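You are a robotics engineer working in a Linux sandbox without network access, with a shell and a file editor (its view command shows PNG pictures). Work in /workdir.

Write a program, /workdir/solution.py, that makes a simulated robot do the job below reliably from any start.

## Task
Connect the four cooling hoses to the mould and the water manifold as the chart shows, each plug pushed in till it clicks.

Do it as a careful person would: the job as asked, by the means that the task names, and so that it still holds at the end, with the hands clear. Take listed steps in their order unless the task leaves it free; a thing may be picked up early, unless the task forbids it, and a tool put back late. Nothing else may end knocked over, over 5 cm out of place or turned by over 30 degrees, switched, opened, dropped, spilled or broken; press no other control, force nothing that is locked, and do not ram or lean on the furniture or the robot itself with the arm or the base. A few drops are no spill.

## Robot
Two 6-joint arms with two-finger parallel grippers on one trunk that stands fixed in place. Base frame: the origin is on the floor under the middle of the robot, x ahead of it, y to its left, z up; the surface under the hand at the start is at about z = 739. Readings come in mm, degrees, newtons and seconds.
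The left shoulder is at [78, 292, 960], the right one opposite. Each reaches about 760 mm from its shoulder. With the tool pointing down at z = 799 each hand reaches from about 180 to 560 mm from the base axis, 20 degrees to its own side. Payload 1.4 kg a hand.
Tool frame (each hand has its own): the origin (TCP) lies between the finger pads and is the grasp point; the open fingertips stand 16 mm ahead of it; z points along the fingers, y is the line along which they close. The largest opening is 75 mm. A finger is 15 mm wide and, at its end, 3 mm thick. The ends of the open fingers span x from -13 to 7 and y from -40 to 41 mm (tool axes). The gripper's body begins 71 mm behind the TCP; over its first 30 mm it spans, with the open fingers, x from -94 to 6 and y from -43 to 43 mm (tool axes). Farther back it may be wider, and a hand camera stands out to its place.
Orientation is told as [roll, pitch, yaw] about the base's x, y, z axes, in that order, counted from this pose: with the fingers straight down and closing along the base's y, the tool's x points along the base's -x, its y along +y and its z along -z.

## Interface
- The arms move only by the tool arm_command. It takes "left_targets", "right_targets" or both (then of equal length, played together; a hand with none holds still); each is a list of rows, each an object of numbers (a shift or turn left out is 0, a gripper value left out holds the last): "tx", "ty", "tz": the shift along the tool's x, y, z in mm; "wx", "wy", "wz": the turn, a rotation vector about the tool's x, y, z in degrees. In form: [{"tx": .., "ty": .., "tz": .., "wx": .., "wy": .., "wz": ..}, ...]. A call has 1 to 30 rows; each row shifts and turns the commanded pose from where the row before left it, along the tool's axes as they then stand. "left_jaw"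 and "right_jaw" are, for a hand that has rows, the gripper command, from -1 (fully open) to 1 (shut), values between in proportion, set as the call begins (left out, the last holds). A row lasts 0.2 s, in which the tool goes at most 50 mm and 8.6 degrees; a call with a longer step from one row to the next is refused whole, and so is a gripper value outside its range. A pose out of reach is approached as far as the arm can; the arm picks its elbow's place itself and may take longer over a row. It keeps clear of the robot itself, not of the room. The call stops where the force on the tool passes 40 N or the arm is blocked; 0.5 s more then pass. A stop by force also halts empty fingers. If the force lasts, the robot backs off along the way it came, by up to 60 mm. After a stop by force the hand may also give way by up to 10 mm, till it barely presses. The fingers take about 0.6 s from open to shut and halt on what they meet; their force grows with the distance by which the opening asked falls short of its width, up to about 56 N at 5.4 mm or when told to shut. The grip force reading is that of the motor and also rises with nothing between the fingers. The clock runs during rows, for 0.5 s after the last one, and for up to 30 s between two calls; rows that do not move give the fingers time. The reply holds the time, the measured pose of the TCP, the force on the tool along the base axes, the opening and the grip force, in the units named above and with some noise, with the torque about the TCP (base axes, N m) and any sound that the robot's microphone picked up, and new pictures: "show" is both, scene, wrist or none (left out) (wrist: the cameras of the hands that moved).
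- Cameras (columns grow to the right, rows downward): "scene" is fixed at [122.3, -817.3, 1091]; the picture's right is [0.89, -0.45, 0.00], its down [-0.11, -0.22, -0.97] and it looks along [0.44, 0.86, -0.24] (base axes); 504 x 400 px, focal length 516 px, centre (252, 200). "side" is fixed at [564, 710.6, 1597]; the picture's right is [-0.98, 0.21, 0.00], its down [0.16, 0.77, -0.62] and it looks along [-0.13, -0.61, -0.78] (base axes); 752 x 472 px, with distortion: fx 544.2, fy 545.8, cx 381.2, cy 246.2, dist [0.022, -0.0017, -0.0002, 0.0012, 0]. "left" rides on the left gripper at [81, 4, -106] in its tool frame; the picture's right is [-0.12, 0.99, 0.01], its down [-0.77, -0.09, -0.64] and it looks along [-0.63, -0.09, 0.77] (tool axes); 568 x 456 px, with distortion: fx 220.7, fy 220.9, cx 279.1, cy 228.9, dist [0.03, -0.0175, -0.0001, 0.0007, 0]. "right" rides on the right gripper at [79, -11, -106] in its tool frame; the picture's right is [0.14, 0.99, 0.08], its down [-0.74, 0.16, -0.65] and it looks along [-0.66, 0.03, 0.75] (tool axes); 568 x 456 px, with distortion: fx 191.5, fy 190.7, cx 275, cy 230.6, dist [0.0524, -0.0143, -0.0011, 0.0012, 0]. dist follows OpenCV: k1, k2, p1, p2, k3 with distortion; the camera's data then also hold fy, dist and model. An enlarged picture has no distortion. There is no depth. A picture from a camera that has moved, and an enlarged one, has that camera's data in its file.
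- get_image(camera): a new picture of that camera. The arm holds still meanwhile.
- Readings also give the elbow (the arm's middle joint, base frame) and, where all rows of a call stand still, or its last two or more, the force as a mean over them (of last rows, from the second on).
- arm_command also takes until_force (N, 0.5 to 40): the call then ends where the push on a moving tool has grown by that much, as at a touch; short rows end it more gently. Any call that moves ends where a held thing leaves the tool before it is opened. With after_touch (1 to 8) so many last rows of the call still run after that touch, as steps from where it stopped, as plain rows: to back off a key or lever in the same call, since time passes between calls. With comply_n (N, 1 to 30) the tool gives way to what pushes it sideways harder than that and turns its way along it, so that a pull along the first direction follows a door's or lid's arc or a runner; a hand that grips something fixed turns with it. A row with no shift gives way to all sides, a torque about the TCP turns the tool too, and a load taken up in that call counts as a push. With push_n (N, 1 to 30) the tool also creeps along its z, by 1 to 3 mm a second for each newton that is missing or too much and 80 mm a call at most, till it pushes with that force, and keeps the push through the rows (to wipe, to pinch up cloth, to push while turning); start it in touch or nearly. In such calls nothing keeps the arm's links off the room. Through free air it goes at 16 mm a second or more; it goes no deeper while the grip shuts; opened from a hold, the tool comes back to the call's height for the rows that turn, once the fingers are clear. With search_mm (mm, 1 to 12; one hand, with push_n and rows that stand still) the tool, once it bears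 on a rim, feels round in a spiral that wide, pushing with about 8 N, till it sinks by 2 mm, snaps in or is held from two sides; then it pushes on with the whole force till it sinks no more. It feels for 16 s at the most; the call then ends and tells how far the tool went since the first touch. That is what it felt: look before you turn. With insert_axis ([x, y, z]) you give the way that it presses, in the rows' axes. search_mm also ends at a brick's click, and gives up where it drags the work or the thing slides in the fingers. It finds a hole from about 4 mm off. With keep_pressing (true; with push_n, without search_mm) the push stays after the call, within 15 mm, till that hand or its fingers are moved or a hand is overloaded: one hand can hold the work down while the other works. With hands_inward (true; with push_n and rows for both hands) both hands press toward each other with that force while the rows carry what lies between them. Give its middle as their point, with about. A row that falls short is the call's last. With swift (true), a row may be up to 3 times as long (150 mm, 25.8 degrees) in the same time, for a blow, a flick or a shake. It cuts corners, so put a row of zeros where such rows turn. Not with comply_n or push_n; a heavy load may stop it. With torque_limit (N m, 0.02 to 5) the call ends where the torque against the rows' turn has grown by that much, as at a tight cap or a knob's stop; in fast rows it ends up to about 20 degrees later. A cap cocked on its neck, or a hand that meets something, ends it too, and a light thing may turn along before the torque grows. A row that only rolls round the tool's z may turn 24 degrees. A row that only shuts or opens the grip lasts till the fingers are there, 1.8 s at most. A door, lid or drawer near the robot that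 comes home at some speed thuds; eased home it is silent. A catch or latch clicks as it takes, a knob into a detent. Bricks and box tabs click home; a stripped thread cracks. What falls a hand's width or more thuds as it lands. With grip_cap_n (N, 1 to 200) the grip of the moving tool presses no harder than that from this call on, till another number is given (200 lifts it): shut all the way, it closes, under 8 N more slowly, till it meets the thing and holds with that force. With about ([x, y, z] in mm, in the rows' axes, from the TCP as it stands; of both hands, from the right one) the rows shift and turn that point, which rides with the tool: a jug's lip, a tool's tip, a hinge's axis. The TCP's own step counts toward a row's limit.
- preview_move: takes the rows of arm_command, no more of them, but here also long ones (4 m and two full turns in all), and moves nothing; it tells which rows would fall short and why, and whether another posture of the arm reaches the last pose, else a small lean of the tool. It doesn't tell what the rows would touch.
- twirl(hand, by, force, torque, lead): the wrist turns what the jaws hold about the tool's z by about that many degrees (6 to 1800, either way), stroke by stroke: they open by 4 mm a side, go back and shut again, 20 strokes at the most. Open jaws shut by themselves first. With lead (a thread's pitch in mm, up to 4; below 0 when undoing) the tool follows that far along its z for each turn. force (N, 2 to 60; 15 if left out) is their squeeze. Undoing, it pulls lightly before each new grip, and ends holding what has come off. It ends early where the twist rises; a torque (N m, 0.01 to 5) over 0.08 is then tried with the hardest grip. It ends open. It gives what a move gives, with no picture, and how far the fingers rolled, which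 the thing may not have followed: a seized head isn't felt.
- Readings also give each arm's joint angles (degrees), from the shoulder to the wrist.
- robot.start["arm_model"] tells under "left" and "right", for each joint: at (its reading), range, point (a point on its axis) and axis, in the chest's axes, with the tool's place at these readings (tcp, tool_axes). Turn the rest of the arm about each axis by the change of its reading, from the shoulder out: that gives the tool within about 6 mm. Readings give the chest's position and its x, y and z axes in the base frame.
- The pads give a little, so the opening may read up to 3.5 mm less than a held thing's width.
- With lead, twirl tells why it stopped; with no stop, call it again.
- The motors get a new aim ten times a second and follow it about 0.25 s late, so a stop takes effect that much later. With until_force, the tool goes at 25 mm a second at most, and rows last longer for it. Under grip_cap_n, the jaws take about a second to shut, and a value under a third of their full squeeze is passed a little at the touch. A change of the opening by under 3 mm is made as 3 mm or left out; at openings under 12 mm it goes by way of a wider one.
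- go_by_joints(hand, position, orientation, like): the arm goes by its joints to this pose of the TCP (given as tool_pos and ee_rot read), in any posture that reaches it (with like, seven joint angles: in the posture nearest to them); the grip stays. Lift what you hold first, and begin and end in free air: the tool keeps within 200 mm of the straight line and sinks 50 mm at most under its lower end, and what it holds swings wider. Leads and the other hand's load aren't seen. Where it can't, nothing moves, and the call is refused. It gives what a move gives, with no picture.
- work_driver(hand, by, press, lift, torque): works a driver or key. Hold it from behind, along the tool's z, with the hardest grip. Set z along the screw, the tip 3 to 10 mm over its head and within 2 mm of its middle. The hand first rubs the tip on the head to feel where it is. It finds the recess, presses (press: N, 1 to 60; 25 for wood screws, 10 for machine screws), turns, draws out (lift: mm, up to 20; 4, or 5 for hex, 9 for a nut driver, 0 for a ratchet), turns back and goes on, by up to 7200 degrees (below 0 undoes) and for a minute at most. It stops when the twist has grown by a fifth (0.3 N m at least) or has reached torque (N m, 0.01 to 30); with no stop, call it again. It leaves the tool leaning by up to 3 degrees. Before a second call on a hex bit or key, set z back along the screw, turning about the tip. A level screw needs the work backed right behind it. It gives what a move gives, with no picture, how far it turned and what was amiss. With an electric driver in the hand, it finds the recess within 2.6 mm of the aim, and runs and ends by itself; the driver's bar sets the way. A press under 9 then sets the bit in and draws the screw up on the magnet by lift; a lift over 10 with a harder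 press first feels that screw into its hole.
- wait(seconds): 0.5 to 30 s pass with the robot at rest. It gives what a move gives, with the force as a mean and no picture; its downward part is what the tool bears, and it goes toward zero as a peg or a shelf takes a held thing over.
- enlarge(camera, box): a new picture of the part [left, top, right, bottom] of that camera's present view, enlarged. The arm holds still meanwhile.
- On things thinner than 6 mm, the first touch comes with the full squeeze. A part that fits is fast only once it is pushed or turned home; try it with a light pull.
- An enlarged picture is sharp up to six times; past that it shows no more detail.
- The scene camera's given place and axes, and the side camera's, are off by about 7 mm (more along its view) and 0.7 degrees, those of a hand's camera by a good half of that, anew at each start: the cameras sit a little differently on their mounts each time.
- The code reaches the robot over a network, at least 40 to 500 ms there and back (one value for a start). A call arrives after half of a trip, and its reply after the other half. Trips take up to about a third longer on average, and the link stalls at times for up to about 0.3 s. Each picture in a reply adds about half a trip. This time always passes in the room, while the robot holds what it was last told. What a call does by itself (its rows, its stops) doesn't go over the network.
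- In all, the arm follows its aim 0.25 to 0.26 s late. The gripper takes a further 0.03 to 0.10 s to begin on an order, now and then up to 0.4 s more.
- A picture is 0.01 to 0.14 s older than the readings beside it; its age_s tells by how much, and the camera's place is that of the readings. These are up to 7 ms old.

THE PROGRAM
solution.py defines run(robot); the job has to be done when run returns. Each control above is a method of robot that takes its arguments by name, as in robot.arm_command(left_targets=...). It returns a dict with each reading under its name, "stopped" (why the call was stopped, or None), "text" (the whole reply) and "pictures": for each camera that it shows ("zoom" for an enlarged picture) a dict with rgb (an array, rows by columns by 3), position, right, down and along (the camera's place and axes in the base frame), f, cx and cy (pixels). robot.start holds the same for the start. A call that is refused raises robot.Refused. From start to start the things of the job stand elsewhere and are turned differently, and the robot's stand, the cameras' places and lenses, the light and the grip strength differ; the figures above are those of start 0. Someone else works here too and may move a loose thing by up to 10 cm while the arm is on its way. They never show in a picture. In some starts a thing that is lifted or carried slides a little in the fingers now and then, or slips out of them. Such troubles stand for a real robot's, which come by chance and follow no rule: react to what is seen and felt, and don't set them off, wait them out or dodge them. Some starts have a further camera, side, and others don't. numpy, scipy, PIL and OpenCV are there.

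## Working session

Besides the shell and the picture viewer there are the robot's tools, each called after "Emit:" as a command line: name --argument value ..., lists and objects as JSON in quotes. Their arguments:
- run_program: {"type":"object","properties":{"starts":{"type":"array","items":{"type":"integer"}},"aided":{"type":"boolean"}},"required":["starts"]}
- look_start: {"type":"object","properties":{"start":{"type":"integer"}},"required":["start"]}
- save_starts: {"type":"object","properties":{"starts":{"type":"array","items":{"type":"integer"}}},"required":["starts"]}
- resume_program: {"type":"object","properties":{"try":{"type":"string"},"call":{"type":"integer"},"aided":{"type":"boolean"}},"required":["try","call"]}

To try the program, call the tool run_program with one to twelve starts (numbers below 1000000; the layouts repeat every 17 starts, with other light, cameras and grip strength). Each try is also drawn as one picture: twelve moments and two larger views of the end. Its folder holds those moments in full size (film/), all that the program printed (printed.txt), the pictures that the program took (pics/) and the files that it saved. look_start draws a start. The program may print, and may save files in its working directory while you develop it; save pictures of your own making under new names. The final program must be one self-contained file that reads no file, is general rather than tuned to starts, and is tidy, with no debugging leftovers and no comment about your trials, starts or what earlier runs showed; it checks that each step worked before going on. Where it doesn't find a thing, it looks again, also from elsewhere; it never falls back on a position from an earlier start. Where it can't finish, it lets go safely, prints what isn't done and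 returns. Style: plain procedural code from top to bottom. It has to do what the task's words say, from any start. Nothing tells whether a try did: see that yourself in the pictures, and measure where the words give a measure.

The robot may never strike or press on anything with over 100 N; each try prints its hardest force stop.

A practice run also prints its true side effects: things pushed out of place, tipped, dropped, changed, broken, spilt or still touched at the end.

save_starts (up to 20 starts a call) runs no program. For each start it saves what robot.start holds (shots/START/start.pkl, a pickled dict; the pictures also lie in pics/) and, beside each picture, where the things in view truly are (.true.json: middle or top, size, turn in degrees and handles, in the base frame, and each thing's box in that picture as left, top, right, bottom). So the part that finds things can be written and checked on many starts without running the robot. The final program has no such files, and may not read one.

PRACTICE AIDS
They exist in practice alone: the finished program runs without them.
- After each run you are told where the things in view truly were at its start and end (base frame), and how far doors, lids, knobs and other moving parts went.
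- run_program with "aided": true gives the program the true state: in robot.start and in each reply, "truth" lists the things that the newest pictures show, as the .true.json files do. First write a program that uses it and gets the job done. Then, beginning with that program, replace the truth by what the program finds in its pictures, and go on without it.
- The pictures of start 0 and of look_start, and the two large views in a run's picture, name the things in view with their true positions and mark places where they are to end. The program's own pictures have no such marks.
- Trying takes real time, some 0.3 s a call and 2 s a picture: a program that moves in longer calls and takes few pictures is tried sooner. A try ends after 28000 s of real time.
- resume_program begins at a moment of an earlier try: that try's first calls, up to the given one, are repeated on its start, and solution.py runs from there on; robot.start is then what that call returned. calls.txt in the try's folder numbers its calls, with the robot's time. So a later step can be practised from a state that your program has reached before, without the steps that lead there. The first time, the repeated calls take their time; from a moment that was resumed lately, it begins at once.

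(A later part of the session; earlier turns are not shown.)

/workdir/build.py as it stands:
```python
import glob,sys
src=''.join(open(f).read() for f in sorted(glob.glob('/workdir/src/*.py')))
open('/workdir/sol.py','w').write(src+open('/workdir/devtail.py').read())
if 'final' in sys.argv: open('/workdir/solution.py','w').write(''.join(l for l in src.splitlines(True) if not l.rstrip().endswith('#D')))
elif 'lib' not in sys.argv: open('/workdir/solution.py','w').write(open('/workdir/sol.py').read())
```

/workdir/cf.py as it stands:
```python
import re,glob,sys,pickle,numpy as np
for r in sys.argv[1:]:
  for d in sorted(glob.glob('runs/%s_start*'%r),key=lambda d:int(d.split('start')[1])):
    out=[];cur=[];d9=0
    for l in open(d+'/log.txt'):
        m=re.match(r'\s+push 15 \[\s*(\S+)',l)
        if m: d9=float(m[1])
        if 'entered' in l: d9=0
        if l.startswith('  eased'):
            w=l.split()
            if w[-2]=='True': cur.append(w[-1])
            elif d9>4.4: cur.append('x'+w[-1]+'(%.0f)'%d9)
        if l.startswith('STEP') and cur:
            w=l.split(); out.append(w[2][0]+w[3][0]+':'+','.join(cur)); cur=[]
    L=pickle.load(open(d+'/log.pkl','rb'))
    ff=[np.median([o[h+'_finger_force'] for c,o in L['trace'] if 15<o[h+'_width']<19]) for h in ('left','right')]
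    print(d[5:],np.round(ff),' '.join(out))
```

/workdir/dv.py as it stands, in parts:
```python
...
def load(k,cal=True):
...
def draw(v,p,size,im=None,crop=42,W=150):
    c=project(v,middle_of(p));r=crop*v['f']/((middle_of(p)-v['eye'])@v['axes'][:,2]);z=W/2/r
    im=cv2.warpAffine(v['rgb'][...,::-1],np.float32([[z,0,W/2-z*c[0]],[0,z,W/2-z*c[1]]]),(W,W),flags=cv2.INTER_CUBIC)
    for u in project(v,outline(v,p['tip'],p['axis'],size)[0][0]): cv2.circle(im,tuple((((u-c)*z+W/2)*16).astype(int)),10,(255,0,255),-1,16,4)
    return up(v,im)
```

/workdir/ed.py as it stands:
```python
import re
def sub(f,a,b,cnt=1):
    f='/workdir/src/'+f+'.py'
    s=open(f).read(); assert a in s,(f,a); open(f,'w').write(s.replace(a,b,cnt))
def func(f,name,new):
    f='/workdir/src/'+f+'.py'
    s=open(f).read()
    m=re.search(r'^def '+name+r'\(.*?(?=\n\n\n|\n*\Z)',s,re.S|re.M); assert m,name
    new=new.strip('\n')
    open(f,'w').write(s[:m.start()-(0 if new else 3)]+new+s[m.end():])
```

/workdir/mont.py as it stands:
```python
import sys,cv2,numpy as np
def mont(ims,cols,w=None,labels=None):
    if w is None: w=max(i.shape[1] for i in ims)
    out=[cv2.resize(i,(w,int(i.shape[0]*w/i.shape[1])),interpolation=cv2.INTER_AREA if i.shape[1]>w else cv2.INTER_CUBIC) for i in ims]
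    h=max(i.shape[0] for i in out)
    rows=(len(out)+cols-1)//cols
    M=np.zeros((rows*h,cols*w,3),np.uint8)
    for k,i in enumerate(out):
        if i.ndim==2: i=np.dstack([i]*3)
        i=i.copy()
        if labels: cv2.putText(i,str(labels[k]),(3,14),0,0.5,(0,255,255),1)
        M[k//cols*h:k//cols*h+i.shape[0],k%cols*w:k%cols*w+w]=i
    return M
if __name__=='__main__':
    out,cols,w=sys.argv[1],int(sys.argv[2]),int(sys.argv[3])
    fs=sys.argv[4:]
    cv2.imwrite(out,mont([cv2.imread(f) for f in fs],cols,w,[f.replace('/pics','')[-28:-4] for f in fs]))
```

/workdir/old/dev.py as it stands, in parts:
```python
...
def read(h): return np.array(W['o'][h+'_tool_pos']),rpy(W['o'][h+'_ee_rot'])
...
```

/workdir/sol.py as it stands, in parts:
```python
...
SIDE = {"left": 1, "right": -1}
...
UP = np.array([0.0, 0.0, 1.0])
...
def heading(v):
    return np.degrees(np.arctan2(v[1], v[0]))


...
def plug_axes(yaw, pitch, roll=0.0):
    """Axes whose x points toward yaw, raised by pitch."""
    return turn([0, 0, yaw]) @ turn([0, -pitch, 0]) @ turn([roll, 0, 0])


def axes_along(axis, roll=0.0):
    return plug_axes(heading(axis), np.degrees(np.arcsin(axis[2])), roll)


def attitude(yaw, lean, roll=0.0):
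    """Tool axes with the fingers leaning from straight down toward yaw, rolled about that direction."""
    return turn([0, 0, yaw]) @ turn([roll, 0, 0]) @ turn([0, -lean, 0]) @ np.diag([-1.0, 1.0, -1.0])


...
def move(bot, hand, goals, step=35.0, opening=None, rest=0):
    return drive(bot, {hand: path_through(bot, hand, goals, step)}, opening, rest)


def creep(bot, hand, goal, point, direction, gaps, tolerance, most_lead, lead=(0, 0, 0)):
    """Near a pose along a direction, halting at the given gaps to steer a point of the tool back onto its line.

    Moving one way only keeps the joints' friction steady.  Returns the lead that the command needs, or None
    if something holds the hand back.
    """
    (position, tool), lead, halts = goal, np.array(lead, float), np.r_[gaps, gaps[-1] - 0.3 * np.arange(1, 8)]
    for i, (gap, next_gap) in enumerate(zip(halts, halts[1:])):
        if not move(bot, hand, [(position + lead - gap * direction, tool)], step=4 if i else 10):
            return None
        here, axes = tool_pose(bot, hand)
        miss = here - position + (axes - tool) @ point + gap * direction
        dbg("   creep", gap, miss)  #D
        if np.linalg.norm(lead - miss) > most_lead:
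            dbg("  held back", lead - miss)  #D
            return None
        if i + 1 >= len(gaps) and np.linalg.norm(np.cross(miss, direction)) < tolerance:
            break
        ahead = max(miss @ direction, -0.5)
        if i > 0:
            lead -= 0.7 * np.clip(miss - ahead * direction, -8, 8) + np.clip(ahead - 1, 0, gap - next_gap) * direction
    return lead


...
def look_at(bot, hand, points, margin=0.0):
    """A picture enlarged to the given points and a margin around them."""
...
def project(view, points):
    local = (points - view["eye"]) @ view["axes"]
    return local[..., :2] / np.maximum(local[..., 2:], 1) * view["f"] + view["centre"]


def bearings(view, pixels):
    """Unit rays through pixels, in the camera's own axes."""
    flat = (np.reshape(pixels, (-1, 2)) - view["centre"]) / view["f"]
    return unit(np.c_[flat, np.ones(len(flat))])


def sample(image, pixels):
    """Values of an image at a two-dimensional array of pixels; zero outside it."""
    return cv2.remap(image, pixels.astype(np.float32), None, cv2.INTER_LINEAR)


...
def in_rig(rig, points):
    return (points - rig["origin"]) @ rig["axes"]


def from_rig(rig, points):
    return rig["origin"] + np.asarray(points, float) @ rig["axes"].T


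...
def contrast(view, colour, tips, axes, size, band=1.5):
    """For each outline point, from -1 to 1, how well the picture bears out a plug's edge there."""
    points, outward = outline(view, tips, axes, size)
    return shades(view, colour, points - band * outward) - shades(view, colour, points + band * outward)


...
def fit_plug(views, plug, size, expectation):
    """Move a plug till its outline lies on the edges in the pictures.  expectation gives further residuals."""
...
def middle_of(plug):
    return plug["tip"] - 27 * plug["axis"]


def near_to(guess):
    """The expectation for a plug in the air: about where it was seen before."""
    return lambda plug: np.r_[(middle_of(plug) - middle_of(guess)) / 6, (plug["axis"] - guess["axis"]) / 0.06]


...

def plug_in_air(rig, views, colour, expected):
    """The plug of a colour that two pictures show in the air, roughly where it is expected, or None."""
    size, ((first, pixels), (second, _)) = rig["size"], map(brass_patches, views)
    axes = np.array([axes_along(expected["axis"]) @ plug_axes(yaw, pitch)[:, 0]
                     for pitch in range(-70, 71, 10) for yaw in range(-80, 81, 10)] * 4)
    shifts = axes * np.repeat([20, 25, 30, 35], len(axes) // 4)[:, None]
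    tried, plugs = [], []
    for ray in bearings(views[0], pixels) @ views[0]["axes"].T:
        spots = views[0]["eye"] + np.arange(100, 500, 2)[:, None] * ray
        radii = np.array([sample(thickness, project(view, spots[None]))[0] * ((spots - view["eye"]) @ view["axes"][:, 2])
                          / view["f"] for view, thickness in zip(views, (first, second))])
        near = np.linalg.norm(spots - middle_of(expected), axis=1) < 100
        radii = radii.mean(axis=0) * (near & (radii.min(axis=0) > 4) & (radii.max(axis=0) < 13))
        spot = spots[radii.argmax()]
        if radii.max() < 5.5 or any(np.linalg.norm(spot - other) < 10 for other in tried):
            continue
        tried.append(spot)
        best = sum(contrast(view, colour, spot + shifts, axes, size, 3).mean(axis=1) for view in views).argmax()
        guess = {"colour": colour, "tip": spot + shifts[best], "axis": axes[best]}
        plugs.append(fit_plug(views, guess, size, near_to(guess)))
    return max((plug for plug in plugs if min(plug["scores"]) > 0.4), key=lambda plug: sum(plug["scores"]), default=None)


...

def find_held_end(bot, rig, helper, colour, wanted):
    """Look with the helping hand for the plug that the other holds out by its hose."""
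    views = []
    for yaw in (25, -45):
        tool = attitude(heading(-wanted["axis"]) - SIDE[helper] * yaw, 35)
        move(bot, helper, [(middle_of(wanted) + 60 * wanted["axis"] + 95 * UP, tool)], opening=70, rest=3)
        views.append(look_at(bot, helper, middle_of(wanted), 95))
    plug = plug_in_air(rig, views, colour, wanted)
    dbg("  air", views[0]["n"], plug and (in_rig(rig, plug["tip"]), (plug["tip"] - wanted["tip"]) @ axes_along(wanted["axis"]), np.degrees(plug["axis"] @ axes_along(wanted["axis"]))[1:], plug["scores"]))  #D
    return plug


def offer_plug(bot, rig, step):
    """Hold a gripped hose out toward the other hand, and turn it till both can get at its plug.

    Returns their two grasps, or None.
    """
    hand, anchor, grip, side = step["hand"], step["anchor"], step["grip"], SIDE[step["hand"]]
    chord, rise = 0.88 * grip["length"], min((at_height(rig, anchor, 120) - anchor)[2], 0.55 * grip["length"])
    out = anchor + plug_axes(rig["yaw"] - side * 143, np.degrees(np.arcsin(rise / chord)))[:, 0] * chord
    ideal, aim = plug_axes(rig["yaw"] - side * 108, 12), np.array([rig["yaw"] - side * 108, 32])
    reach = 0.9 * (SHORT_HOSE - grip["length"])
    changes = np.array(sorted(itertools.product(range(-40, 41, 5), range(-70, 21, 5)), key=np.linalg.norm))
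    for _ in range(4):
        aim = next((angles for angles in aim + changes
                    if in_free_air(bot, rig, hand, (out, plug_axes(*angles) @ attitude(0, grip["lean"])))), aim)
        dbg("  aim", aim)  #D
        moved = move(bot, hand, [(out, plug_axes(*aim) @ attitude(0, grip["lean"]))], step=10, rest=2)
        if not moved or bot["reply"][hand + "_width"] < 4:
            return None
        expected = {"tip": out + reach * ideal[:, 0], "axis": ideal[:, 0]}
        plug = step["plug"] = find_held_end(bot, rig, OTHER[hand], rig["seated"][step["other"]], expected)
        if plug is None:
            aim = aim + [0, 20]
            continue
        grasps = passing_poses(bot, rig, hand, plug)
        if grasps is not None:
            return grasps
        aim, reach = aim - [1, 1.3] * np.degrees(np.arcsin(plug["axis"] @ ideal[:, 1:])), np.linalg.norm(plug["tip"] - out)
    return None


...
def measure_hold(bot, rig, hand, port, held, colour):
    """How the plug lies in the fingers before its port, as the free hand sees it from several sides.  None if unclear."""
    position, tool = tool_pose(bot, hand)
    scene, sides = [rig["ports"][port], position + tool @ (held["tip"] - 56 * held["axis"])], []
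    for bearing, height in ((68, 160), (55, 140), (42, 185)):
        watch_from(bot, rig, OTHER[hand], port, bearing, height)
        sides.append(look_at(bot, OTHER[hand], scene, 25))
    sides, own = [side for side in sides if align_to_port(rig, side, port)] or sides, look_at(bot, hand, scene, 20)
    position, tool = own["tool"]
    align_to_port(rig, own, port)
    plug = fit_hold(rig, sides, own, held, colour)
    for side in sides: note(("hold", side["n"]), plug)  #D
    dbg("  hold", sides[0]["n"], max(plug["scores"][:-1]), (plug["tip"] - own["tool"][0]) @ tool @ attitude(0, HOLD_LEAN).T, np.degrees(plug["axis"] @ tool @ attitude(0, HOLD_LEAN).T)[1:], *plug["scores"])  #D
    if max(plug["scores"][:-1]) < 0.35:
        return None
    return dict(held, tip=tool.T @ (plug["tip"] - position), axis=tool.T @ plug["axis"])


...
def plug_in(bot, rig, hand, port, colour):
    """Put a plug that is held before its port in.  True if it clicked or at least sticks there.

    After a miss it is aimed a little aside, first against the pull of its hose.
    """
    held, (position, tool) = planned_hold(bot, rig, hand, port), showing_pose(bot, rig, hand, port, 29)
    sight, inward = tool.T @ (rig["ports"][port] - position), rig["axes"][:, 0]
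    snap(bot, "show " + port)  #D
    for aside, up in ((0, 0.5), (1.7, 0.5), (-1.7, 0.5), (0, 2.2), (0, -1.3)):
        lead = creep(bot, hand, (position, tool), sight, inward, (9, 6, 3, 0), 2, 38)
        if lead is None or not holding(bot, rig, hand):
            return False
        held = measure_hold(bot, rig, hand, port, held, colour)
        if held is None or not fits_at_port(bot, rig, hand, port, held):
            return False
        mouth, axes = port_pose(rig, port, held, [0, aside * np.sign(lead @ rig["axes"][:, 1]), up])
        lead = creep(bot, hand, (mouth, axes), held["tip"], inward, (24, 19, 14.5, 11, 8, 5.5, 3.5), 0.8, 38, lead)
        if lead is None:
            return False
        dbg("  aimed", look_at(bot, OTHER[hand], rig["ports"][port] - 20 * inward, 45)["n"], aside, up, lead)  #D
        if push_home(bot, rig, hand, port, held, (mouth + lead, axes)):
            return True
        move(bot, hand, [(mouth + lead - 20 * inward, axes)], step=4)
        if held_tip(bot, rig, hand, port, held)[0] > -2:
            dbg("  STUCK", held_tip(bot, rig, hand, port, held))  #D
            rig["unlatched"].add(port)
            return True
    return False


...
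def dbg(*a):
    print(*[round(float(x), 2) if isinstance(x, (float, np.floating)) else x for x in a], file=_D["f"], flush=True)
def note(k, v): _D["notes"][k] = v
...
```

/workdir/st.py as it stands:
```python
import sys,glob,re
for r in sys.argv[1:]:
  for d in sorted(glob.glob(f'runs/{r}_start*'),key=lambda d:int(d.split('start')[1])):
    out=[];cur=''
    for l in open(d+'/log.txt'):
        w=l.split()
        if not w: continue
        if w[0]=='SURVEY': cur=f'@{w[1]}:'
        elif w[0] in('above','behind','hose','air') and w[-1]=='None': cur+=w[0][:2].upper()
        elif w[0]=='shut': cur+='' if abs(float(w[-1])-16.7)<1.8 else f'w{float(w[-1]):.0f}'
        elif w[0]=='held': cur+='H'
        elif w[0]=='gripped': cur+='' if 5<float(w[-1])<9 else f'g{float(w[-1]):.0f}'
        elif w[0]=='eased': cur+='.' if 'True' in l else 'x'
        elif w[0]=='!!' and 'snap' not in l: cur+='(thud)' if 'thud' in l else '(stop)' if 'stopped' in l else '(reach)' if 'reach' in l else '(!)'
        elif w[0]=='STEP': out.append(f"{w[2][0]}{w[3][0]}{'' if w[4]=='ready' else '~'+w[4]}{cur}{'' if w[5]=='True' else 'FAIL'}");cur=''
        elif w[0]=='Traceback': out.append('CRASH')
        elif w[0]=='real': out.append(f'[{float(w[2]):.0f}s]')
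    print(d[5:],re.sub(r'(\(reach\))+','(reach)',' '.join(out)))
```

View /workdir/view/b.png

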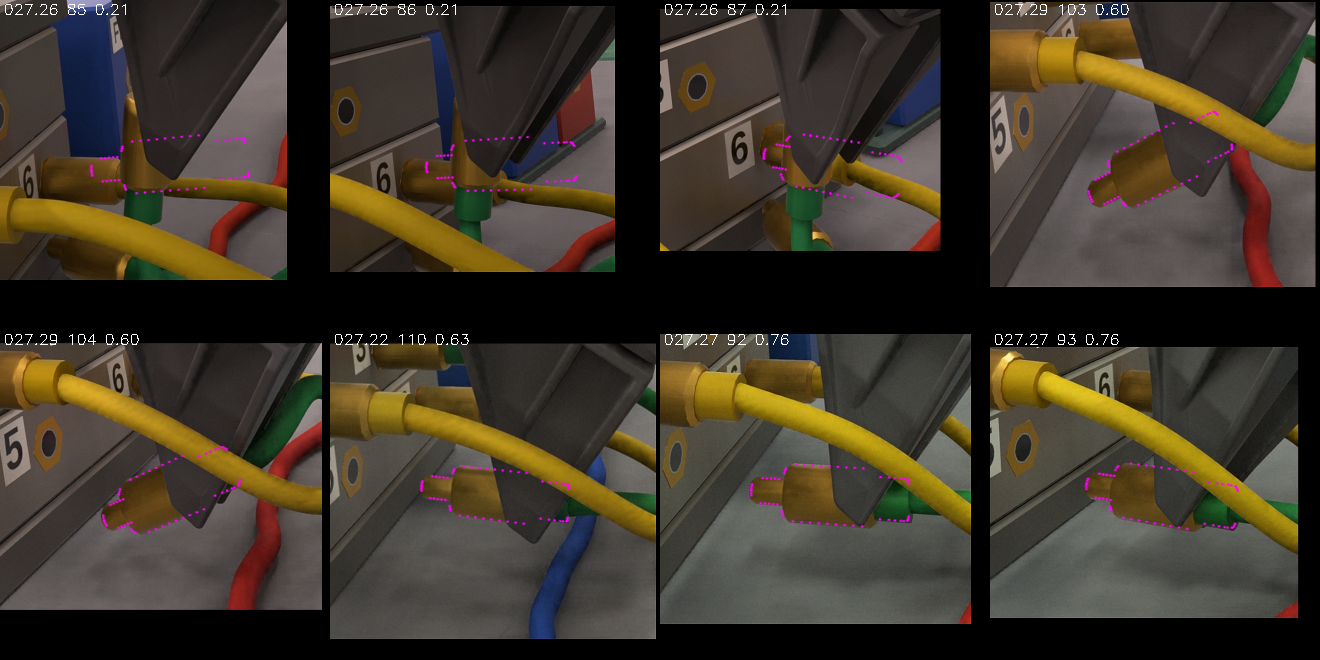

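View /workdir/view/a.png

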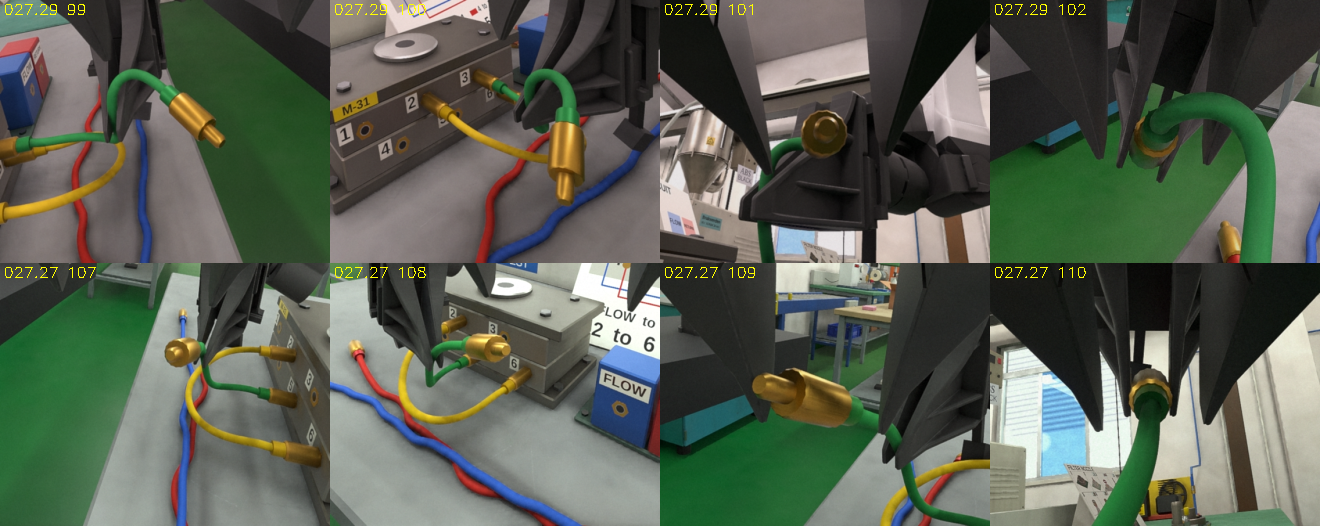

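```bash
cd /workdir && cat > e7.py <<'E'
from ed import *
sub('g_act','((68, 160), (55, 140), (42, 185))','((42, 185), (68, 160), (55, 140))')
sub('g_act','(9, 6, 3, 0), 2, 38)','(9, 6, 3, 0), 2, 58)')
sub('g_act','0.8, 38, lead)','0.8, 58, lead)')
sub('b_kin','np.clip(miss - ahead * direction, -8, 8)','np.clip(miss - ahead * direction, -12, 12)')
func('g_act','find_held_end','''def find_held_end(bot, rig, helper, colour, wanted):
    """Look with the helping hand for the plug that the other holds out by its hose."""
    views = []
    for yaw, lean, ahead, above in ((25, 35, 60, 95), (-10, 12, 50, 125), (-45, 35, 60, 95)):
        tool = attitude(heading(-wanted["axis"]) - SIDE[helper] * yaw, lean)
        move(bot, helper, [(middle_of(wanted) + ahead * wanted["axis"] + above * UP, tool)], opening=70, rest=3)
        views.append(look_at(bot, helper, middle_of(wanted), 95))
    plug = plug_in_air(rig, views, colour, wanted)
    note(("air", views[0]["n"]), plug)  #D
    dbg("  air", views[0]["n"], plug and (in_rig(rig, plug["tip"]), (plug["tip"] - wanted["tip"]) @ axes_along(wanted["axis"]), np.degrees(plug["axis"] @ axes_along(wanted["axis"]))[1:], plug["scores"]))  #D
    return plug
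''')
func('e_plug','plug_in_air','''def barrels_in_air(views, around):
    """Places near a point at which two pictures both show a brass patch as thick as a plug."""
    (first, pixels), (second, _) = map(brass_patches, views)
    for ray in bearings(views[0], pixels) @ views[0]["axes"].T:
        spots = views[0]["eye"] + np.arange(100, 500, 2)[:, None] * ray
        radii = np.array([sample(thickness, project(view, spots[None]))[0] * ((spots - view["eye"]) @ view["axes"][:, 2])
                          / view["f"] for view, thickness in zip(views, (first, second))])
        near = np.linalg.norm(spots - around, axis=1) < 110
        radii = radii.mean(axis=0) * (near & (radii.min(axis=0) > 4) & (radii.max(axis=0) < 13))
        if radii.max() > 5.5:
            yield spots[radii.argmax()]


def plug_in_air(rig, views, colour, expected):
    """The plug of a colour that some pictures show in the air, roughly where it is expected, or None."""
    axes = np.array([axes_along(expected["axis"]) @ plug_axes(yaw, pitch)[:, 0]
                     for pitch in range(-70, 71, 10) for yaw in range(-80, 81, 10)] * 4)
    shifts = axes * np.repeat([20, 25, 30, 35], len(axes) // 4)[:, None]
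    tried, plugs = [], []
    for pair in itertools.combinations(views, 2):
        for spot in barrels_in_air(pair, middle_of(expected)):
            if any(np.linalg.norm(spot - other) < 7 for other in tried):
                continue
            tried.append(spot)
            scores = np.mean([contrast(view, colour, spot + shifts, axes, rig["size"], 3) for view in views], axis=(0, 2))
            guess = {"colour": colour, "tip": spot + shifts[scores.argmax()], "axis": axes[scores.argmax()]}
            if scores.max() > 0.25:
                plugs.append(fit_plug(views, guess, rig["size"], near_to(guess)))
    return max((plug for plug in plugs if np.mean(plug["scores"]) > 0.45), key=lambda plug: sum(plug["scores"]), default=None)
''')
E
python3 e7.py; python3 build.py; cat > m6.py <<'E'
from dv import *
import re
for d in sorted(glob.glob('runs/027_start*')):
    bot,V,L=load(d[5:]);rig=L['notes']['rig']
    txt=open(d+'/log.txt').read().replace('np.float32','')
    for m in re.finditer(r'  air (\d+) \(array\((\[.*?\])\), array\((\[.*?\])\), array\((\[.*?\])\), (\[.*?\])\)',txt):
        n=int(m[1]);tip,off,ang,sc=[np.array(eval(m[i])) for i in (2,3,4,5)]
        if sc.min()>0.6: continue
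        side=-SIDE[V[n]['hand']];ideal=plug_axes(rig['yaw']-side*108,12)
        exp={'tip':from_rig(rig,tip)-ideal@off,'axis':ideal[:,0]}
        col='yellow' if n<80 else 'green';t=time.time()
        p=plug_in_air(rig,V[n:n+2],col,exp)
        print(d[5:],n,tip,ang,sc*100,'->',p and (in_rig(rig,p['tip']),np.degrees(p['axis']@ideal)[1:],100*np.array(p['scores'])),round(time.time()-t,1))
E
python3 m6.py
```

```text
027_start21 105 [-192.4   92.   207.6] [12.2 29.8] [71.8 50.6] -> (array([-192.4,   92. ,  207.6]), array([12.2, 29.8]), array([71.8, 50.6], dtype=float32)) 0.3
027_start22 106 [-149.3  111.   178.4] [-22.2   1.1] [43.1 73.6] -> (array([-149.3,  111. ,  178.4]), array([-22.2,   1.1]), array([43.1, 73.6], dtype=float32)) 0.7
027_start24 97 [-176.6  132.8  152.8] [-9.3  1.9] [51.7 76.2] -> (array([-176.6,  132.7,  152.8]), array([-9.4,  1.9]), array([51.7, 76.2], dtype=float32)) 0.9
027_start26 108 [-201.7  113.   157.7] [1.1 5.6] [53.  57.8] -> (array([-201.7,  113. ,  157.7]), array([1.1, 5.6]), array([53. , 57.8], dtype=float32)) 0.7
027_start27 107 [-141.2 -187.3  180.7] [28.3 24. ] [43. 47.] -> None 0.5
027_start29 125 [-194.2  107.5  154.6] [1.8 6.6] [55.7 48.9] -> (array([-194.2,  107.5,  154.6]), array([1.8, 6.6]), array([55.7, 48.9], dtype=float32)) 0.5
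027_start32 144 [-216.1  123.3  163.1] [10.8  6.4] [76.6 52. ] -> (array([-216.1,  123.3,  163.1]), array([10.8,  6.4]), array([76.7, 52. ], dtype=float32)) 0.7
027_start32 157 [-223.1  116.5  143.7] [8.8 9.2] [68.6 55.6] -> (array([-223.6,  116.1,  143.5]), array([10.2,  8.7]), array([72.2, 53.4], dtype=float32)) 0.9
027_start32 170 [-223.4  116.7  149.6] [11.5  6.5] [73.1 53.5] -> (array([-223.4,  116.7,  149.6]), array([11.5,  6.5]), array([73.1, 53.5], dtype=float32)) 0.7
```

```bash
cd /workdir && python3 - <<'E'
from ed import *
sub('g_act','aim - [1, 1.3] * np','aim - [1, 1.1] * np')
E
python3 build.py
```

```text
(no output)
```

Emit:
run_program --starts '[21,23,25,26,27,32,34,36,37,39,41,45]' --aided true

```text
start 21: the program ran to its end; ended at 1136 s after 699 calls; force stops 0; side effects: none; picture: runs/028_start21/film.png
truly, at the start (base frame, mm): blue hose middle [331.0, 20.0, 749.0]; blue hose plug middle [318.0, 302.0, 754.0], turned -4.0 degrees; blue hose plug middle [390.0, -255.0, 754.0], turned -163.0 degrees; red hose middle [470.0, -117.0, 751.0]; red hose plug middle [477.0, 157.0, 755.0], turned -82.0 degrees; red hose plug middle [459.0, -391.0, 754.0], turned 9.0 degrees; yellow hose middle [468.0, 78.0, 750.0]; yellow hose plug middle [507.0, 223.0, 754.0], turned 162.0 degrees; yellow hose plug middle [428.0, -68.0, 754.0], turned -13.0 degrees; green hose middle [425.0, -260.0, 750.0]; green hose plug middle [421.0, -121.0, 754.0], turned 18.0 degrees; green hose plug middle [420.0, -399.0, 754.0], turned 5.0 degrees
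truly, at the end (base frame, mm): blue hose middle [353.0, -63.0, 782.0]; blue hose plug middle [480.0, 107.0, 820.0], turned -88.0 degrees; blue hose plug middle [469.0, -236.0, 789.0], turned 162.0 degrees; red hose middle [367.0, -119.0, 768.0]; red hose plug middle [479.0, 67.0, 782.0], turned 84.0 degrees; red hose plug middle [466.0, -306.0, 790.0], turned -121.0 degrees; yellow hose middle [398.0, -28.0, 785.0]; yellow hose plug middle [473.0, -91.0, 782.0], turned -84.0 degrees; yellow hose plug middle [477.0, 28.0, 819.0], turned 98.0 degrees; green hose middle [396.0, -31.0, 799.0]; green hose plug middle [476.0, -11.0, 782.0], turned 88.0 degrees; green hose plug middle [475.0, -52.0, 820.0], turned 103.0 degrees
All four hoses are connected.

start 23: the program ran to its end; ended at 989 s after 658 calls; force stops 0; side effects: none; picture: runs/028_start23/film.png
truly, at the start (base frame, mm): blue hose middle [349.0, -17.0, 747.0]; blue hose plug middle [359.0, 267.0, 752.0], turned 11.0 degrees; blue hose plug middle [303.0, -297.0, 752.0], turned -12.0 degrees; red hose middle [388.0, -174.0, 747.0]; red hose plug middle [406.0, 100.0, 752.0], turned -10.0 degrees; red hose plug middle [401.0, -448.0, 752.0], turned -179.0 degrees; yellow hose middle [486.0, 106.0, 748.0]; yellow hose plug middle [479.0, 251.0, 752.0], turned 19.0 degrees; yellow hose plug middle [464.0, -42.0, 752.0], turned 172.0 degrees; green hose middle [467.0, -405.0, 752.0]; green hose plug middle [458.0, -266.0, 752.0], turned -179.0 degrees; green hose plug middle [479.0, -533.0, 752.0], turned -36.0 degrees
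truly, at the end (base frame, mm): blue hose middle [371.0, -137.0, 778.0]; blue hose plug middle [511.0, 22.0, 820.0], turned -85.0 degrees; blue hose plug middle [470.0, -322.0, 789.0], turned -103.0 degrees; red hose middle [376.0, -197.0, 773.0]; red hose plug middle [506.0, -20.0, 781.0], turned -93.0 degrees; red hose plug middle [461.0, -394.0, 789.0], turned -104.0 degrees; yellow hose middle [418.0, -114.0, 782.0]; yellow hose plug middle [486.0, -182.0, 781.0], turned -97.0 degrees; yellow hose plug middle [501.0, -60.0, 820.0], turned 105.0 degrees; green hose middle [416.0, -118.0, 792.0]; green hose plug middle [491.0, -142.0, 820.0], turned 81.0 degrees; green hose plug middle [496.0, -100.0, 782.0], turned -96.0 degrees
All four hoses are connected.

start 25: the program ran to its end; ended at 1393 s after 716 calls; force stops 0; side effects: none; picture: runs/028_start25/film.png
truly, at the start (base frame, mm): blue hose middle [386.0, 143.0, 737.0]; blue hose plug middle [352.0, 423.0, 741.0], turned 36.0 degrees; blue hose plug middle [407.0, -140.0, 741.0], turned 14.0 degrees; red hose middle [438.0, 108.0, 737.0]; red hose plug middle [413.0, 380.0, 741.0], turned 4.0 degrees; red hose plug middle [475.0, -164.0, 741.0], turned 17.0 degrees; yellow hose middle [500.0, 441.0, 738.0]; yellow hose plug middle [500.0, 591.0, 741.0], turned 2.0 degrees; yellow hose plug middle [489.0, 292.0, 741.0], turned 176.0 degrees; green hose middle [525.0, -77.0, 738.0]; green hose plug middle [458.0, 37.0, 741.0], turned 45.0 degrees; green hose plug middle [551.0, -212.0, 741.0], turned -172.0 degrees
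truly, at the end (base frame, mm): blue hose middle [422.0, 147.0, 769.0]; blue hose plug middle [523.0, 334.0, 806.0], turned -80.0 degrees; blue hose plug middle [561.0, -7.0, 776.0], turned -91.0 degrees; red hose middle [443.0, 95.0, 756.0]; red hose plug middle [528.0, 295.0, 769.0], turned -82.0 degrees; red hose plug middle [569.0, -75.0, 776.0], turned 106.0 degrees; yellow hose middle [460.0, 187.0, 779.0]; yellow hose plug middle [545.0, 140.0, 769.0], turned -77.0 degrees; yellow hose plug middle [532.0, 256.0, 806.0], turned 109.0 degrees; green hose middle [462.0, 183.0, 790.0]; green hose plug middle [540.0, 178.0, 807.0], turned -83.0 degrees; green hose plug middle [536.0, 218.0, 769.0], turned -89.0 degrees
All four hoses are connected.

start 26: the program ran to its end; ended at 1129 s after 712 calls; force stops 0; side effects: none; picture: runs/028_start26/film.png
truly, at the start (base frame, mm): blue hose middle [371.0, -95.0, 741.0]; blue hose plug middle [327.0, 178.0, 745.0], turned -160.0 degrees; blue hose plug middle [314.0, -368.0, 745.0], turned -24.0 degrees; red hose middle [444.0, -36.0, 741.0]; red hose plug middle [484.0, 236.0, 746.0], turned 16.0 degrees; red hose plug middle [395.0, -307.0, 745.0], turned 167.0 degrees; yellow hose middle [485.0, 185.0, 745.0]; yellow hose plug middle [512.0, 335.0, 745.0], turned 175.0 degrees; yellow hose plug middle [450.0, 36.0, 745.0], turned -17.0 degrees; green hose middle [450.0, -170.0, 742.0]; green hose plug middle [466.0, -28.0, 745.0], turned -6.0 degrees; green hose plug middle [440.0, -311.0, 745.0], turned 178.0 degrees
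truly, at the end (base frame, mm): blue hose middle [359.0, -60.0, 776.0]; blue hose plug middle [478.0, 118.0, 815.0], turned -87.0 degrees; blue hose plug middle [484.0, -229.0, 783.0], turned -97.0 degrees; red hose middle [376.0, -119.0, 761.0]; red hose plug middle [479.0, 76.0, 776.0], turned -88.0 degrees; red hose plug middle [485.0, -302.0, 783.0], turned -113.0 degrees; yellow hose middle [401.0, -30.0, 785.0]; yellow hose plug middle [479.0, 34.0, 815.0], turned 20.0 degrees; yellow hose plug middle [481.0, -90.0, 775.0], turned 92.0 degrees; green hose middle [400.0, -34.0, 796.0]; green hose plug middle [481.0, -50.0, 815.0], turned 91.0 degrees; green hose plug middle [480.0, -7.0, 776.0], turned -87.0 degrees
All four hoses are connected.

start 27: the program ran to its end; ended at 1340 s after 818 calls; force stops 1, the hardest at 40 N; side effects: none; picture: runs/028_start27/film.png
truly, at the start (base frame, mm): blue hose middle [362.0, 219.0, 746.0]; blue hose plug middle [363.0, 504.0, 751.0], turned -2.0 degrees; blue hose plug middle [360.0, -67.0, 751.0], turned -2.0 degrees; red hose middle [434.0, 91.0, 746.0]; red hose plug middle [449.0, 364.0, 751.0], turned -13.0 degrees; red hose plug middle [492.0, -172.0, 751.0], turned -159.0 degrees; yellow hose middle [509.0, 267.0, 748.0]; yellow hose plug middle [525.0, 419.0, 751.0], turned 176.0 degrees; yellow hose plug middle [486.0, 116.0, 751.0], turned -10.0 degrees; green hose middle [548.0, -159.0, 748.0]; green hose plug middle [518.0, -22.0, 751.0], turned -171.0 degrees; green hose plug middle [619.0, -276.0, 751.0], turned 39.0 degrees
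truly, at the end (base frame, mm): blue hose middle [405.0, 114.0, 783.0]; blue hose plug middle [517.0, 298.0, 821.0], turned -84.0 degrees; blue hose plug middle [538.0, -49.0, 789.0], turned -93.0 degrees; red hose middle [427.0, 55.0, 768.0]; red hose plug middle [520.0, 255.0, 781.0], turned -76.0 degrees; red hose plug middle [545.0, -123.0, 789.0], turned 102.0 degrees; yellow hose middle [447.0, 144.0, 791.0]; yellow hose plug middle [531.0, 88.0, 781.0], turned 87.0 degrees; yellow hose plug middle [522.0, 213.0, 821.0], turned 98.0 degrees; green hose middle [447.0, 138.0, 803.0]; green hose plug middle [528.0, 129.0, 822.0], turned -86.0 degrees; green hose plug middle [523.0, 172.0, 781.0], turned -92.0 degrees
Not connected: 5

start 32: the program ran to its end; ended at 1463 s after 752 calls; force stops 0; side effects: none; picture: runs/028_start32/film.png
truly, at the start (base frame, mm): blue hose middle [275.0, 121.0, 725.0]; blue hose plug middle [270.0, 400.0, 748.0], turned 133.0 degrees; blue hose plug middle [328.0, -154.0, 745.0], turned 17.0 degrees; red hose middle [393.0, 9.0, 741.0]; red hose plug middle [411.0, 277.0, 745.0], turned 173.0 degrees; red hose plug middle [377.0, -258.0, 745.0], turned -19.0 degrees; yellow hose middle [450.0, 323.0, 742.0]; yellow hose plug middle [425.0, 454.0, 745.0], turned 23.0 degrees; yellow hose plug middle [456.0, 186.0, 745.0], turned 12.0 degrees; green hose middle [438.0, -66.0, 742.0]; green hose plug middle [446.0, 76.0, 745.0], turned 179.0 degrees; green hose plug middle [425.0, -207.0, 745.0], turned -5.0 degrees
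truly, at the end (base frame, mm): blue hose middle [360.0, 72.0, 778.0]; blue hose plug middle [470.0, 256.0, 815.0], turned -85.0 degrees; blue hose plug middle [492.0, -90.0, 783.0], turned 97.0 degrees; red hose middle [384.0, 21.0, 763.0]; red hose plug middle [473.0, 214.0, 775.0], turned 93.0 degrees; red hose plug middle [496.0, -163.0, 783.0], turned 95.0 degrees; yellow hose middle [402.0, 102.0, 779.0]; yellow hose plug middle [482.0, 50.0, 775.0], turned 86.0 degrees; yellow hose plug middle [475.0, 173.0, 814.0], turned 109.0 degrees; green hose middle [399.0, 104.0, 794.0]; green hose plug middle [480.0, 90.0, 815.0], turned 94.0 degrees; green hose plug middle [478.0, 132.0, 776.0], turned -79.0 degrees
All four hoses are connected.

start 34: the program ran to its end; ended at 965 s after 634 calls; force stops 0; side effects: none; picture: runs/028_start34/film.png
truly, at the start (base frame, mm): blue hose middle [311.0, 59.0, 744.0]; blue hose plug middle [349.0, 340.0, 748.0], turned -16.0 degrees; blue hose plug middle [307.0, -226.0, 748.0], turned -180.0 degrees; red hose middle [389.0, 82.0, 744.0]; red hose plug middle [412.0, 356.0, 748.0], turned -4.0 degrees; red hose plug middle [363.0, -192.0, 748.0], turned 167.0 degrees; yellow hose middle [457.0, 258.0, 745.0]; yellow hose plug middle [455.0, 404.0, 748.0], turned -164.0 degrees; yellow hose plug middle [421.0, 112.0, 748.0], turned -14.0 degrees; green hose middle [445.0, -163.0, 745.0]; green hose plug middle [456.0, -22.0, 748.0], turned 177.0 degrees; green hose plug middle [450.0, -303.0, 748.0], turned 7.0 degrees
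truly, at the end (base frame, mm): blue hose middle [352.0, 58.0, 781.0]; blue hose plug middle [483.0, 227.0, 819.0], turned -92.0 degrees; blue hose plug middle [465.0, -120.0, 786.0], turned -115.0 degrees; red hose middle [365.0, -2.0, 764.0]; red hose plug middle [481.0, 185.0, 778.0], turned -79.0 degrees; red hose plug middle [461.0, -193.0, 786.0], turned 90.0 degrees; yellow hose middle [399.0, 84.0, 781.0]; yellow hose plug middle [472.0, 19.0, 778.0], turned -92.0 degrees; yellow hose plug middle [479.0, 143.0, 818.0], turned 123.0 degrees; green hose middle [395.0, 80.0, 796.0]; green hose plug middle [477.0, 102.0, 779.0], turned 87.0 degrees; green hose plug middle [474.0, 59.0, 818.0], turned 90.0 degrees
All four hoses are connected.

start 36: the program ran to its end; ended at 1222 s after 833 calls; force stops 0; side effects: none; picture: runs/028_start36/film.png
truly, at the start (base frame, mm): blue hose middle [363.0, 164.0, 749.0]; blue hose plug middle [299.0, 440.0, 751.0], turned 13.0 degrees; blue hose plug middle [421.0, -115.0, 752.0], turned -148.0 degrees; red hose middle [400.0, -12.0, 747.0]; red hose plug middle [397.0, 263.0, 751.0], turned -1.0 degrees; red hose plug middle [408.0, -286.0, 751.0], turned 178.0 degrees; yellow hose middle [465.0, 298.0, 748.0]; yellow hose plug middle [475.0, 436.0, 751.0], turned -159.0 degrees; yellow hose plug middle [454.0, 153.0, 751.0], turned -1.0 degrees; green hose middle [345.0, -82.0, 748.0]; green hose plug middle [342.0, 57.0, 751.0], turned 6.0 degrees; green hose plug middle [331.0, -221.0, 751.0], turned 177.0 degrees; cooling chart middle [817.0, -158.0, 883.0], turned -80.0 degrees
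truly, at the end (base frame, mm): blue hose middle [359.0, 89.0, 782.0]; blue hose plug middle [464.0, 275.0, 819.0], turned -83.0 degrees; blue hose plug middle [497.0, -68.0, 788.0], turned -93.0 degrees; red hose middle [381.0, 34.0, 767.0]; red hose plug middle [468.0, 234.0, 781.0], turned 86.0 degrees; red hose plug middle [503.0, -140.0, 788.0], turned 96.0 degrees; yellow hose middle [405.0, 124.0, 780.0]; yellow hose plug middle [483.0, 72.0, 781.0], turned -82.0 degrees; yellow hose plug middle [471.0, 194.0, 819.0], turned 102.0 degrees; green hose middle [399.0, 122.0, 799.0]; green hose plug middle [479.0, 112.0, 820.0], turned -82.0 degrees; green hose plug middle [476.0, 154.0, 781.0], turned -86.0 degrees
All four hoses are connected.

start 37: the program ran to its end; ended at 1014 s after 632 calls; force stops 0; side effects: none; picture: runs/028_start37/film.png
truly, at the start (base frame, mm): blue hose middle [337.0, 101.0, 736.0]; blue hose plug middle [370.0, 383.0, 741.0], turned -9.0 degrees; blue hose plug middle [308.0, -183.0, 741.0], turned -4.0 degrees; red hose middle [382.0, -13.0, 737.0]; red hose plug middle [447.0, 254.0, 741.0], turned -20.0 degrees; red hose plug middle [348.0, -283.0, 741.0], turned -11.0 degrees; yellow hose middle [492.0, 269.0, 738.0]; yellow hose plug middle [554.0, 408.0, 741.0], turned -30.0 degrees; yellow hose plug middle [445.0, 125.0, 741.0], turned 165.0 degrees; green hose middle [445.0, -141.0, 738.0]; green hose plug middle [474.0, -2.0, 741.0], turned 168.0 degrees; green hose plug middle [413.0, -280.0, 741.0], turned -16.0 degrees
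truly, at the end (base frame, mm): blue hose middle [353.0, 66.0, 772.0]; blue hose plug middle [485.0, 234.0, 810.0], turned -93.0 degrees; blue hose plug middle [465.0, -111.0, 778.0], turned -114.0 degrees; red hose middle [366.0, 6.0, 756.0]; red hose plug middle [482.0, 193.0, 770.0], turned 80.0 degrees; red hose plug middle [461.0, -183.0, 778.0], turned 88.0 degrees; yellow hose middle [399.0, 95.0, 774.0]; yellow hose plug middle [480.0, 153.0, 809.0], turned -79.0 degrees; yellow hose plug middle [473.0, 29.0, 770.0], turned 92.0 degrees; green hose middle [397.0, 91.0, 788.0]; green hose plug middle [478.0, 111.0, 771.0], turned 87.0 degrees; green hose plug middle [475.0, 70.0, 810.0], turned 92.0 degrees
All four hoses are connected.

start 39: the program ran to its end; ended at 1347 s after 768 calls; force stops 0; side effects: none; picture: runs/028_start39/film.png
truly, at the start (base frame, mm): blue hose middle [449.0, 94.0, 745.0]; blue hose plug middle [450.0, 372.0, 742.0], turned -169.0 degrees; blue hose plug middle [367.0, -171.0, 742.0], turned -36.0 degrees; red hose middle [360.0, -10.0, 738.0]; red hose plug middle [371.0, 263.0, 742.0], turned 6.0 degrees; red hose plug middle [344.0, -283.0, 742.0], turned 7.0 degrees; yellow hose middle [481.0, 138.0, 739.0]; yellow hose plug middle [503.0, 286.0, 742.0], turned -5.0 degrees; yellow hose plug middle [430.0, -3.0, 742.0], turned 154.0 degrees; green hose middle [435.0, -166.0, 739.0]; green hose plug middle [403.0, -31.0, 742.0], turned 92.0 degrees; green hose plug middle [438.0, -297.0, 742.0], turned -22.0 degrees
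truly, at the end (base frame, mm): blue hose middle [377.0, -31.0, 765.0]; blue hose plug middle [496.0, 140.0, 808.0], turned -92.0 degrees; blue hose plug middle [478.0, -203.0, 778.0], turned -101.0 degrees; red hose middle [376.0, -80.0, 754.0]; red hose plug middle [494.0, 101.0, 770.0], turned -89.0 degrees; red hose plug middle [474.0, -271.0, 778.0], turned -118.0 degrees; yellow hose middle [412.0, 9.0, 771.0]; yellow hose plug middle [491.0, 62.0, 807.0], turned 11.0 degrees; yellow hose plug middle [485.0, -55.0, 770.0], turned 88.0 degrees; green hose middle [411.0, 4.0, 784.0]; green hose plug middle [487.0, -17.0, 807.0], turned 3.0 degrees; green hose plug middle [489.0, 23.0, 771.0], turned -93.0 degrees
All four hoses are connected.

start 41: the program ran to its end; ended at 962 s after 640 calls; force stops 0; side effects: none; picture: runs/028_start41/film.png
truly, at the start (base frame, mm): blue hose middle [419.0, -2.0, 759.0]; blue hose plug middle [354.0, 271.0, 755.0], turned 18.0 degrees; blue hose plug middle [423.0, -282.0, 756.0], turned 180.0 degrees; red hose middle [418.0, 30.0, 751.0]; red hose plug middle [416.0, 303.0, 755.0], turned 0.0 degrees; red hose plug middle [448.0, -240.0, 755.0], turned 17.0 degrees; yellow hose middle [459.0, 266.0, 752.0]; yellow hose plug middle [486.0, 414.0, 755.0], turned 169.0 degrees; yellow hose plug middle [433.0, 118.0, 755.0], turned -9.0 degrees; green hose middle [470.0, -181.0, 754.0]; green hose plug middle [425.0, -48.0, 755.0], turned 18.0 degrees; green hose plug middle [505.0, -317.0, 755.0], turned -165.0 degrees
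truly, at the end (base frame, mm): blue hose middle [383.0, -1.0, 783.0]; blue hose plug middle [490.0, 182.0, 820.0], turned -83.0 degrees; blue hose plug middle [519.0, -158.0, 790.0], turned -93.0 degrees; red hose middle [403.0, -54.0, 769.0]; red hose plug middle [493.0, 143.0, 783.0], turned 5.0 degrees; red hose plug middle [525.0, -227.0, 790.0], turned 124.0 degrees; yellow hose middle [423.0, 41.0, 789.0]; yellow hose plug middle [496.0, 105.0, 819.0], turned 87.0 degrees; yellow hose plug middle [505.0, -11.0, 783.0], turned 96.0 degrees; green hose middle [423.0, 38.0, 799.0]; green hose plug middle [499.0, 67.0, 784.0], turned -99.0 degrees; green hose plug middle [503.0, 27.0, 820.0], turned -85.0 degrees
All four hoses are connected.

start 45: the program ran to its end; ended at 1055 s after 706 calls; force stops 0; side effects: none; picture: runs/028_start45/film.png
truly, at the start (base frame, mm): blue hose middle [352.0, 86.0, 750.0]; blue hose plug middle [347.0, 369.0, 754.0], turned -1.0 degrees; blue hose plug middle [368.0, -198.0, 754.0], turned 2.0 degrees; red hose middle [426.0, -19.0, 753.0]; red hose plug middle [391.0, 251.0, 755.0], turned -144.0 degrees; red hose plug middle [436.0, -293.0, 754.0], turned 1.0 degrees; yellow hose middle [418.0, 283.0, 751.0]; yellow hose plug middle [439.0, 434.0, 754.0], turned 174.0 degrees; yellow hose plug middle [398.0, 133.0, 754.0], turned -3.0 degrees; green hose middle [487.0, -47.0, 752.0]; green hose plug middle [494.0, 80.0, 754.0], turned -32.0 degrees; green hose plug middle [491.0, -184.0, 754.0], turned -174.0 degrees; cooling chart middle [803.0, -133.0, 878.0], turned -101.0 degrees
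truly, at the end (base frame, mm): blue hose middle [392.0, 88.0, 780.0]; blue hose plug middle [511.0, 265.0, 821.0], turned -88.0 degrees; blue hose plug middle [514.0, -79.0, 790.0], turned 94.0 degrees; red hose middle [404.0, 32.0, 774.0]; red hose plug middle [511.0, 224.0, 783.0], turned -82.0 degrees; red hose plug middle [514.0, -150.0, 790.0], turned -104.0 degrees; yellow hose middle [434.0, 118.0, 796.0]; yellow hose plug middle [511.0, 185.0, 821.0], turned 85.0 degrees; yellow hose plug middle [512.0, 64.0, 782.0], turned 93.0 degrees; green hose middle [436.0, 115.0, 810.0]; green hose plug middle [512.0, 104.0, 821.0], turned -88.0 degrees; green hose plug middle [510.0, 145.0, 783.0], turned -93.0 degrees
All four hoses are connected.
```

```bash
cd /workdir && python3 st.py 028; python3 cf.py 028 | grep x
```

```text
028_start21 2l@56:. 6l~fetch@68:. 3r@85:. 5r~fetch@97:. 1l~lay@114: Fr@121:. Rr~lay@133: 4l~lay@140: Rr@147:. 4l@159:(stop)FAIL 4r@168:. 1l@180:. [1372s]
028_start23 1l~lay@50: 2l@57:. 6l~fetch@69:. 3r@86:. 5r~fetch@98:. Fr~lay@121: Fr@128:. Rr@140:(stop). 4r@152:. 1r@164:. [1309s]
028_start25 2l@51:. 6l~fetch@63:. 5r~lay@80: 5l@87:. 3l~fetch@99:. 1l~lay@116: Fl@123:. Rr~lay@151: 4l~lay@158: Rl@165:. 4l@177:. 1l@189:. [1533s]
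028_start26 2l~lay@50: 2l@57:. 6l~fetch@69:. 3r@86:(stop)FAIL 3r@93:. 5r~fetch@105:. 1l~lay@122: Fr@129:. Rr~lay@141: Rr@148:. 4l@160:x. 1l@173:. [1406s]
028_start27 Fl~lay@50: 2l@57:. 6l~fetch@69:. 5r@86:(stop)xHHH 3l~fetch@98:. 1l~lay@115: Fl@122:. Rr~lay@134:HFAIL Rr~lay@140:HFAIL Rr~lay@146:HFAIL Rl~lay@152: Rr~lay@159:HFAIL Rr~lay@165:HFAIL Rl~lay@171: Rr@178:. 4l@190:. 1l@202:. [1618s]
028_start32 1l~lay@50: Fr~lay@57: 2l@64:. 6l~fetch@76:. 3l@93:ABFAIL 3l@98:ABFAIL 3l~lay@103: 3l@110:. 5r~fetch@122:. Fr@139:. Rr~lay@151: 4l~lay@158: Rl@165:. 4l@177:. 1l@189:. [1654s]
028_start34 2l@50:. 6l~fetch@62:. 3r@79:. 5r~fetch@91:. 1l~lay@108: Fl@115:x. Rl@132:. 4l@144:. 1l@156:. [1267s]
028_start36 5r~lay@50: 2l~lay@57: 2l@64:. 6l~fetch@88:. 3r@108:. 5r~fetch@120:(thud)FAIL 5r~fetch@138:. 1l~lay@155: Fl@162:. 4l~lay@174: Rl@181:. 4l~lay@193: 4l@202:. 1l@214:. [1552s]
028_start37 2l@50:. 6l~fetch@62:. 3r~lay@79: 3r@86:. 5r~fetch@98:. Fl@115:. 4l~lay@127: Rl@134:. 4l@146:. 1l@158:. [1282s]
028_start39 2l@50:. 6l~fetch@62:. 3r~lay@79: 3r@86:. 5r~fetch@98:. Fr~lay@118: Fr~lay@125: Fr@132:. 4l~lay@144: Rr~lay@151: Rr@158:. 4r@170:. 1l~lay@182: 1l@191:. [1555s]
028_start41 2l@50:. 6l~fetch@62:. 3r@79:. 5r~fetch@91:. Fr@108:. Rr@120:. 4l@132:(stop)FAIL 4r@141:x. 1l@154:. [1226s]
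028_start45 2l@50:. 6l~fetch@62:. 5r~lay@79: 5l@86:. 3l~fetch@98:g12(stop)FAIL 3l~fetch@115:HO. 1l~lay@134: Fl@141:. Rr@153:. 4l@165:. 1l@177:. [1408s]
028_start26 [51. 51.] 2l:18 6l:18 3r:20 5r:20 Fr:18 Rr:18 4l:x23(10),20 1l:18
028_start27 [55. 55.] 2l:18 6l:18 5r:x23(10) 3l:20 Fl:18 Rr:21 4l:20 1l:18
028_start41 [50. 50.] 2l:18 6l:18 3r:18 5r:18 Fr:18 Rr:18 4r:x23(16),20 1l:20
```

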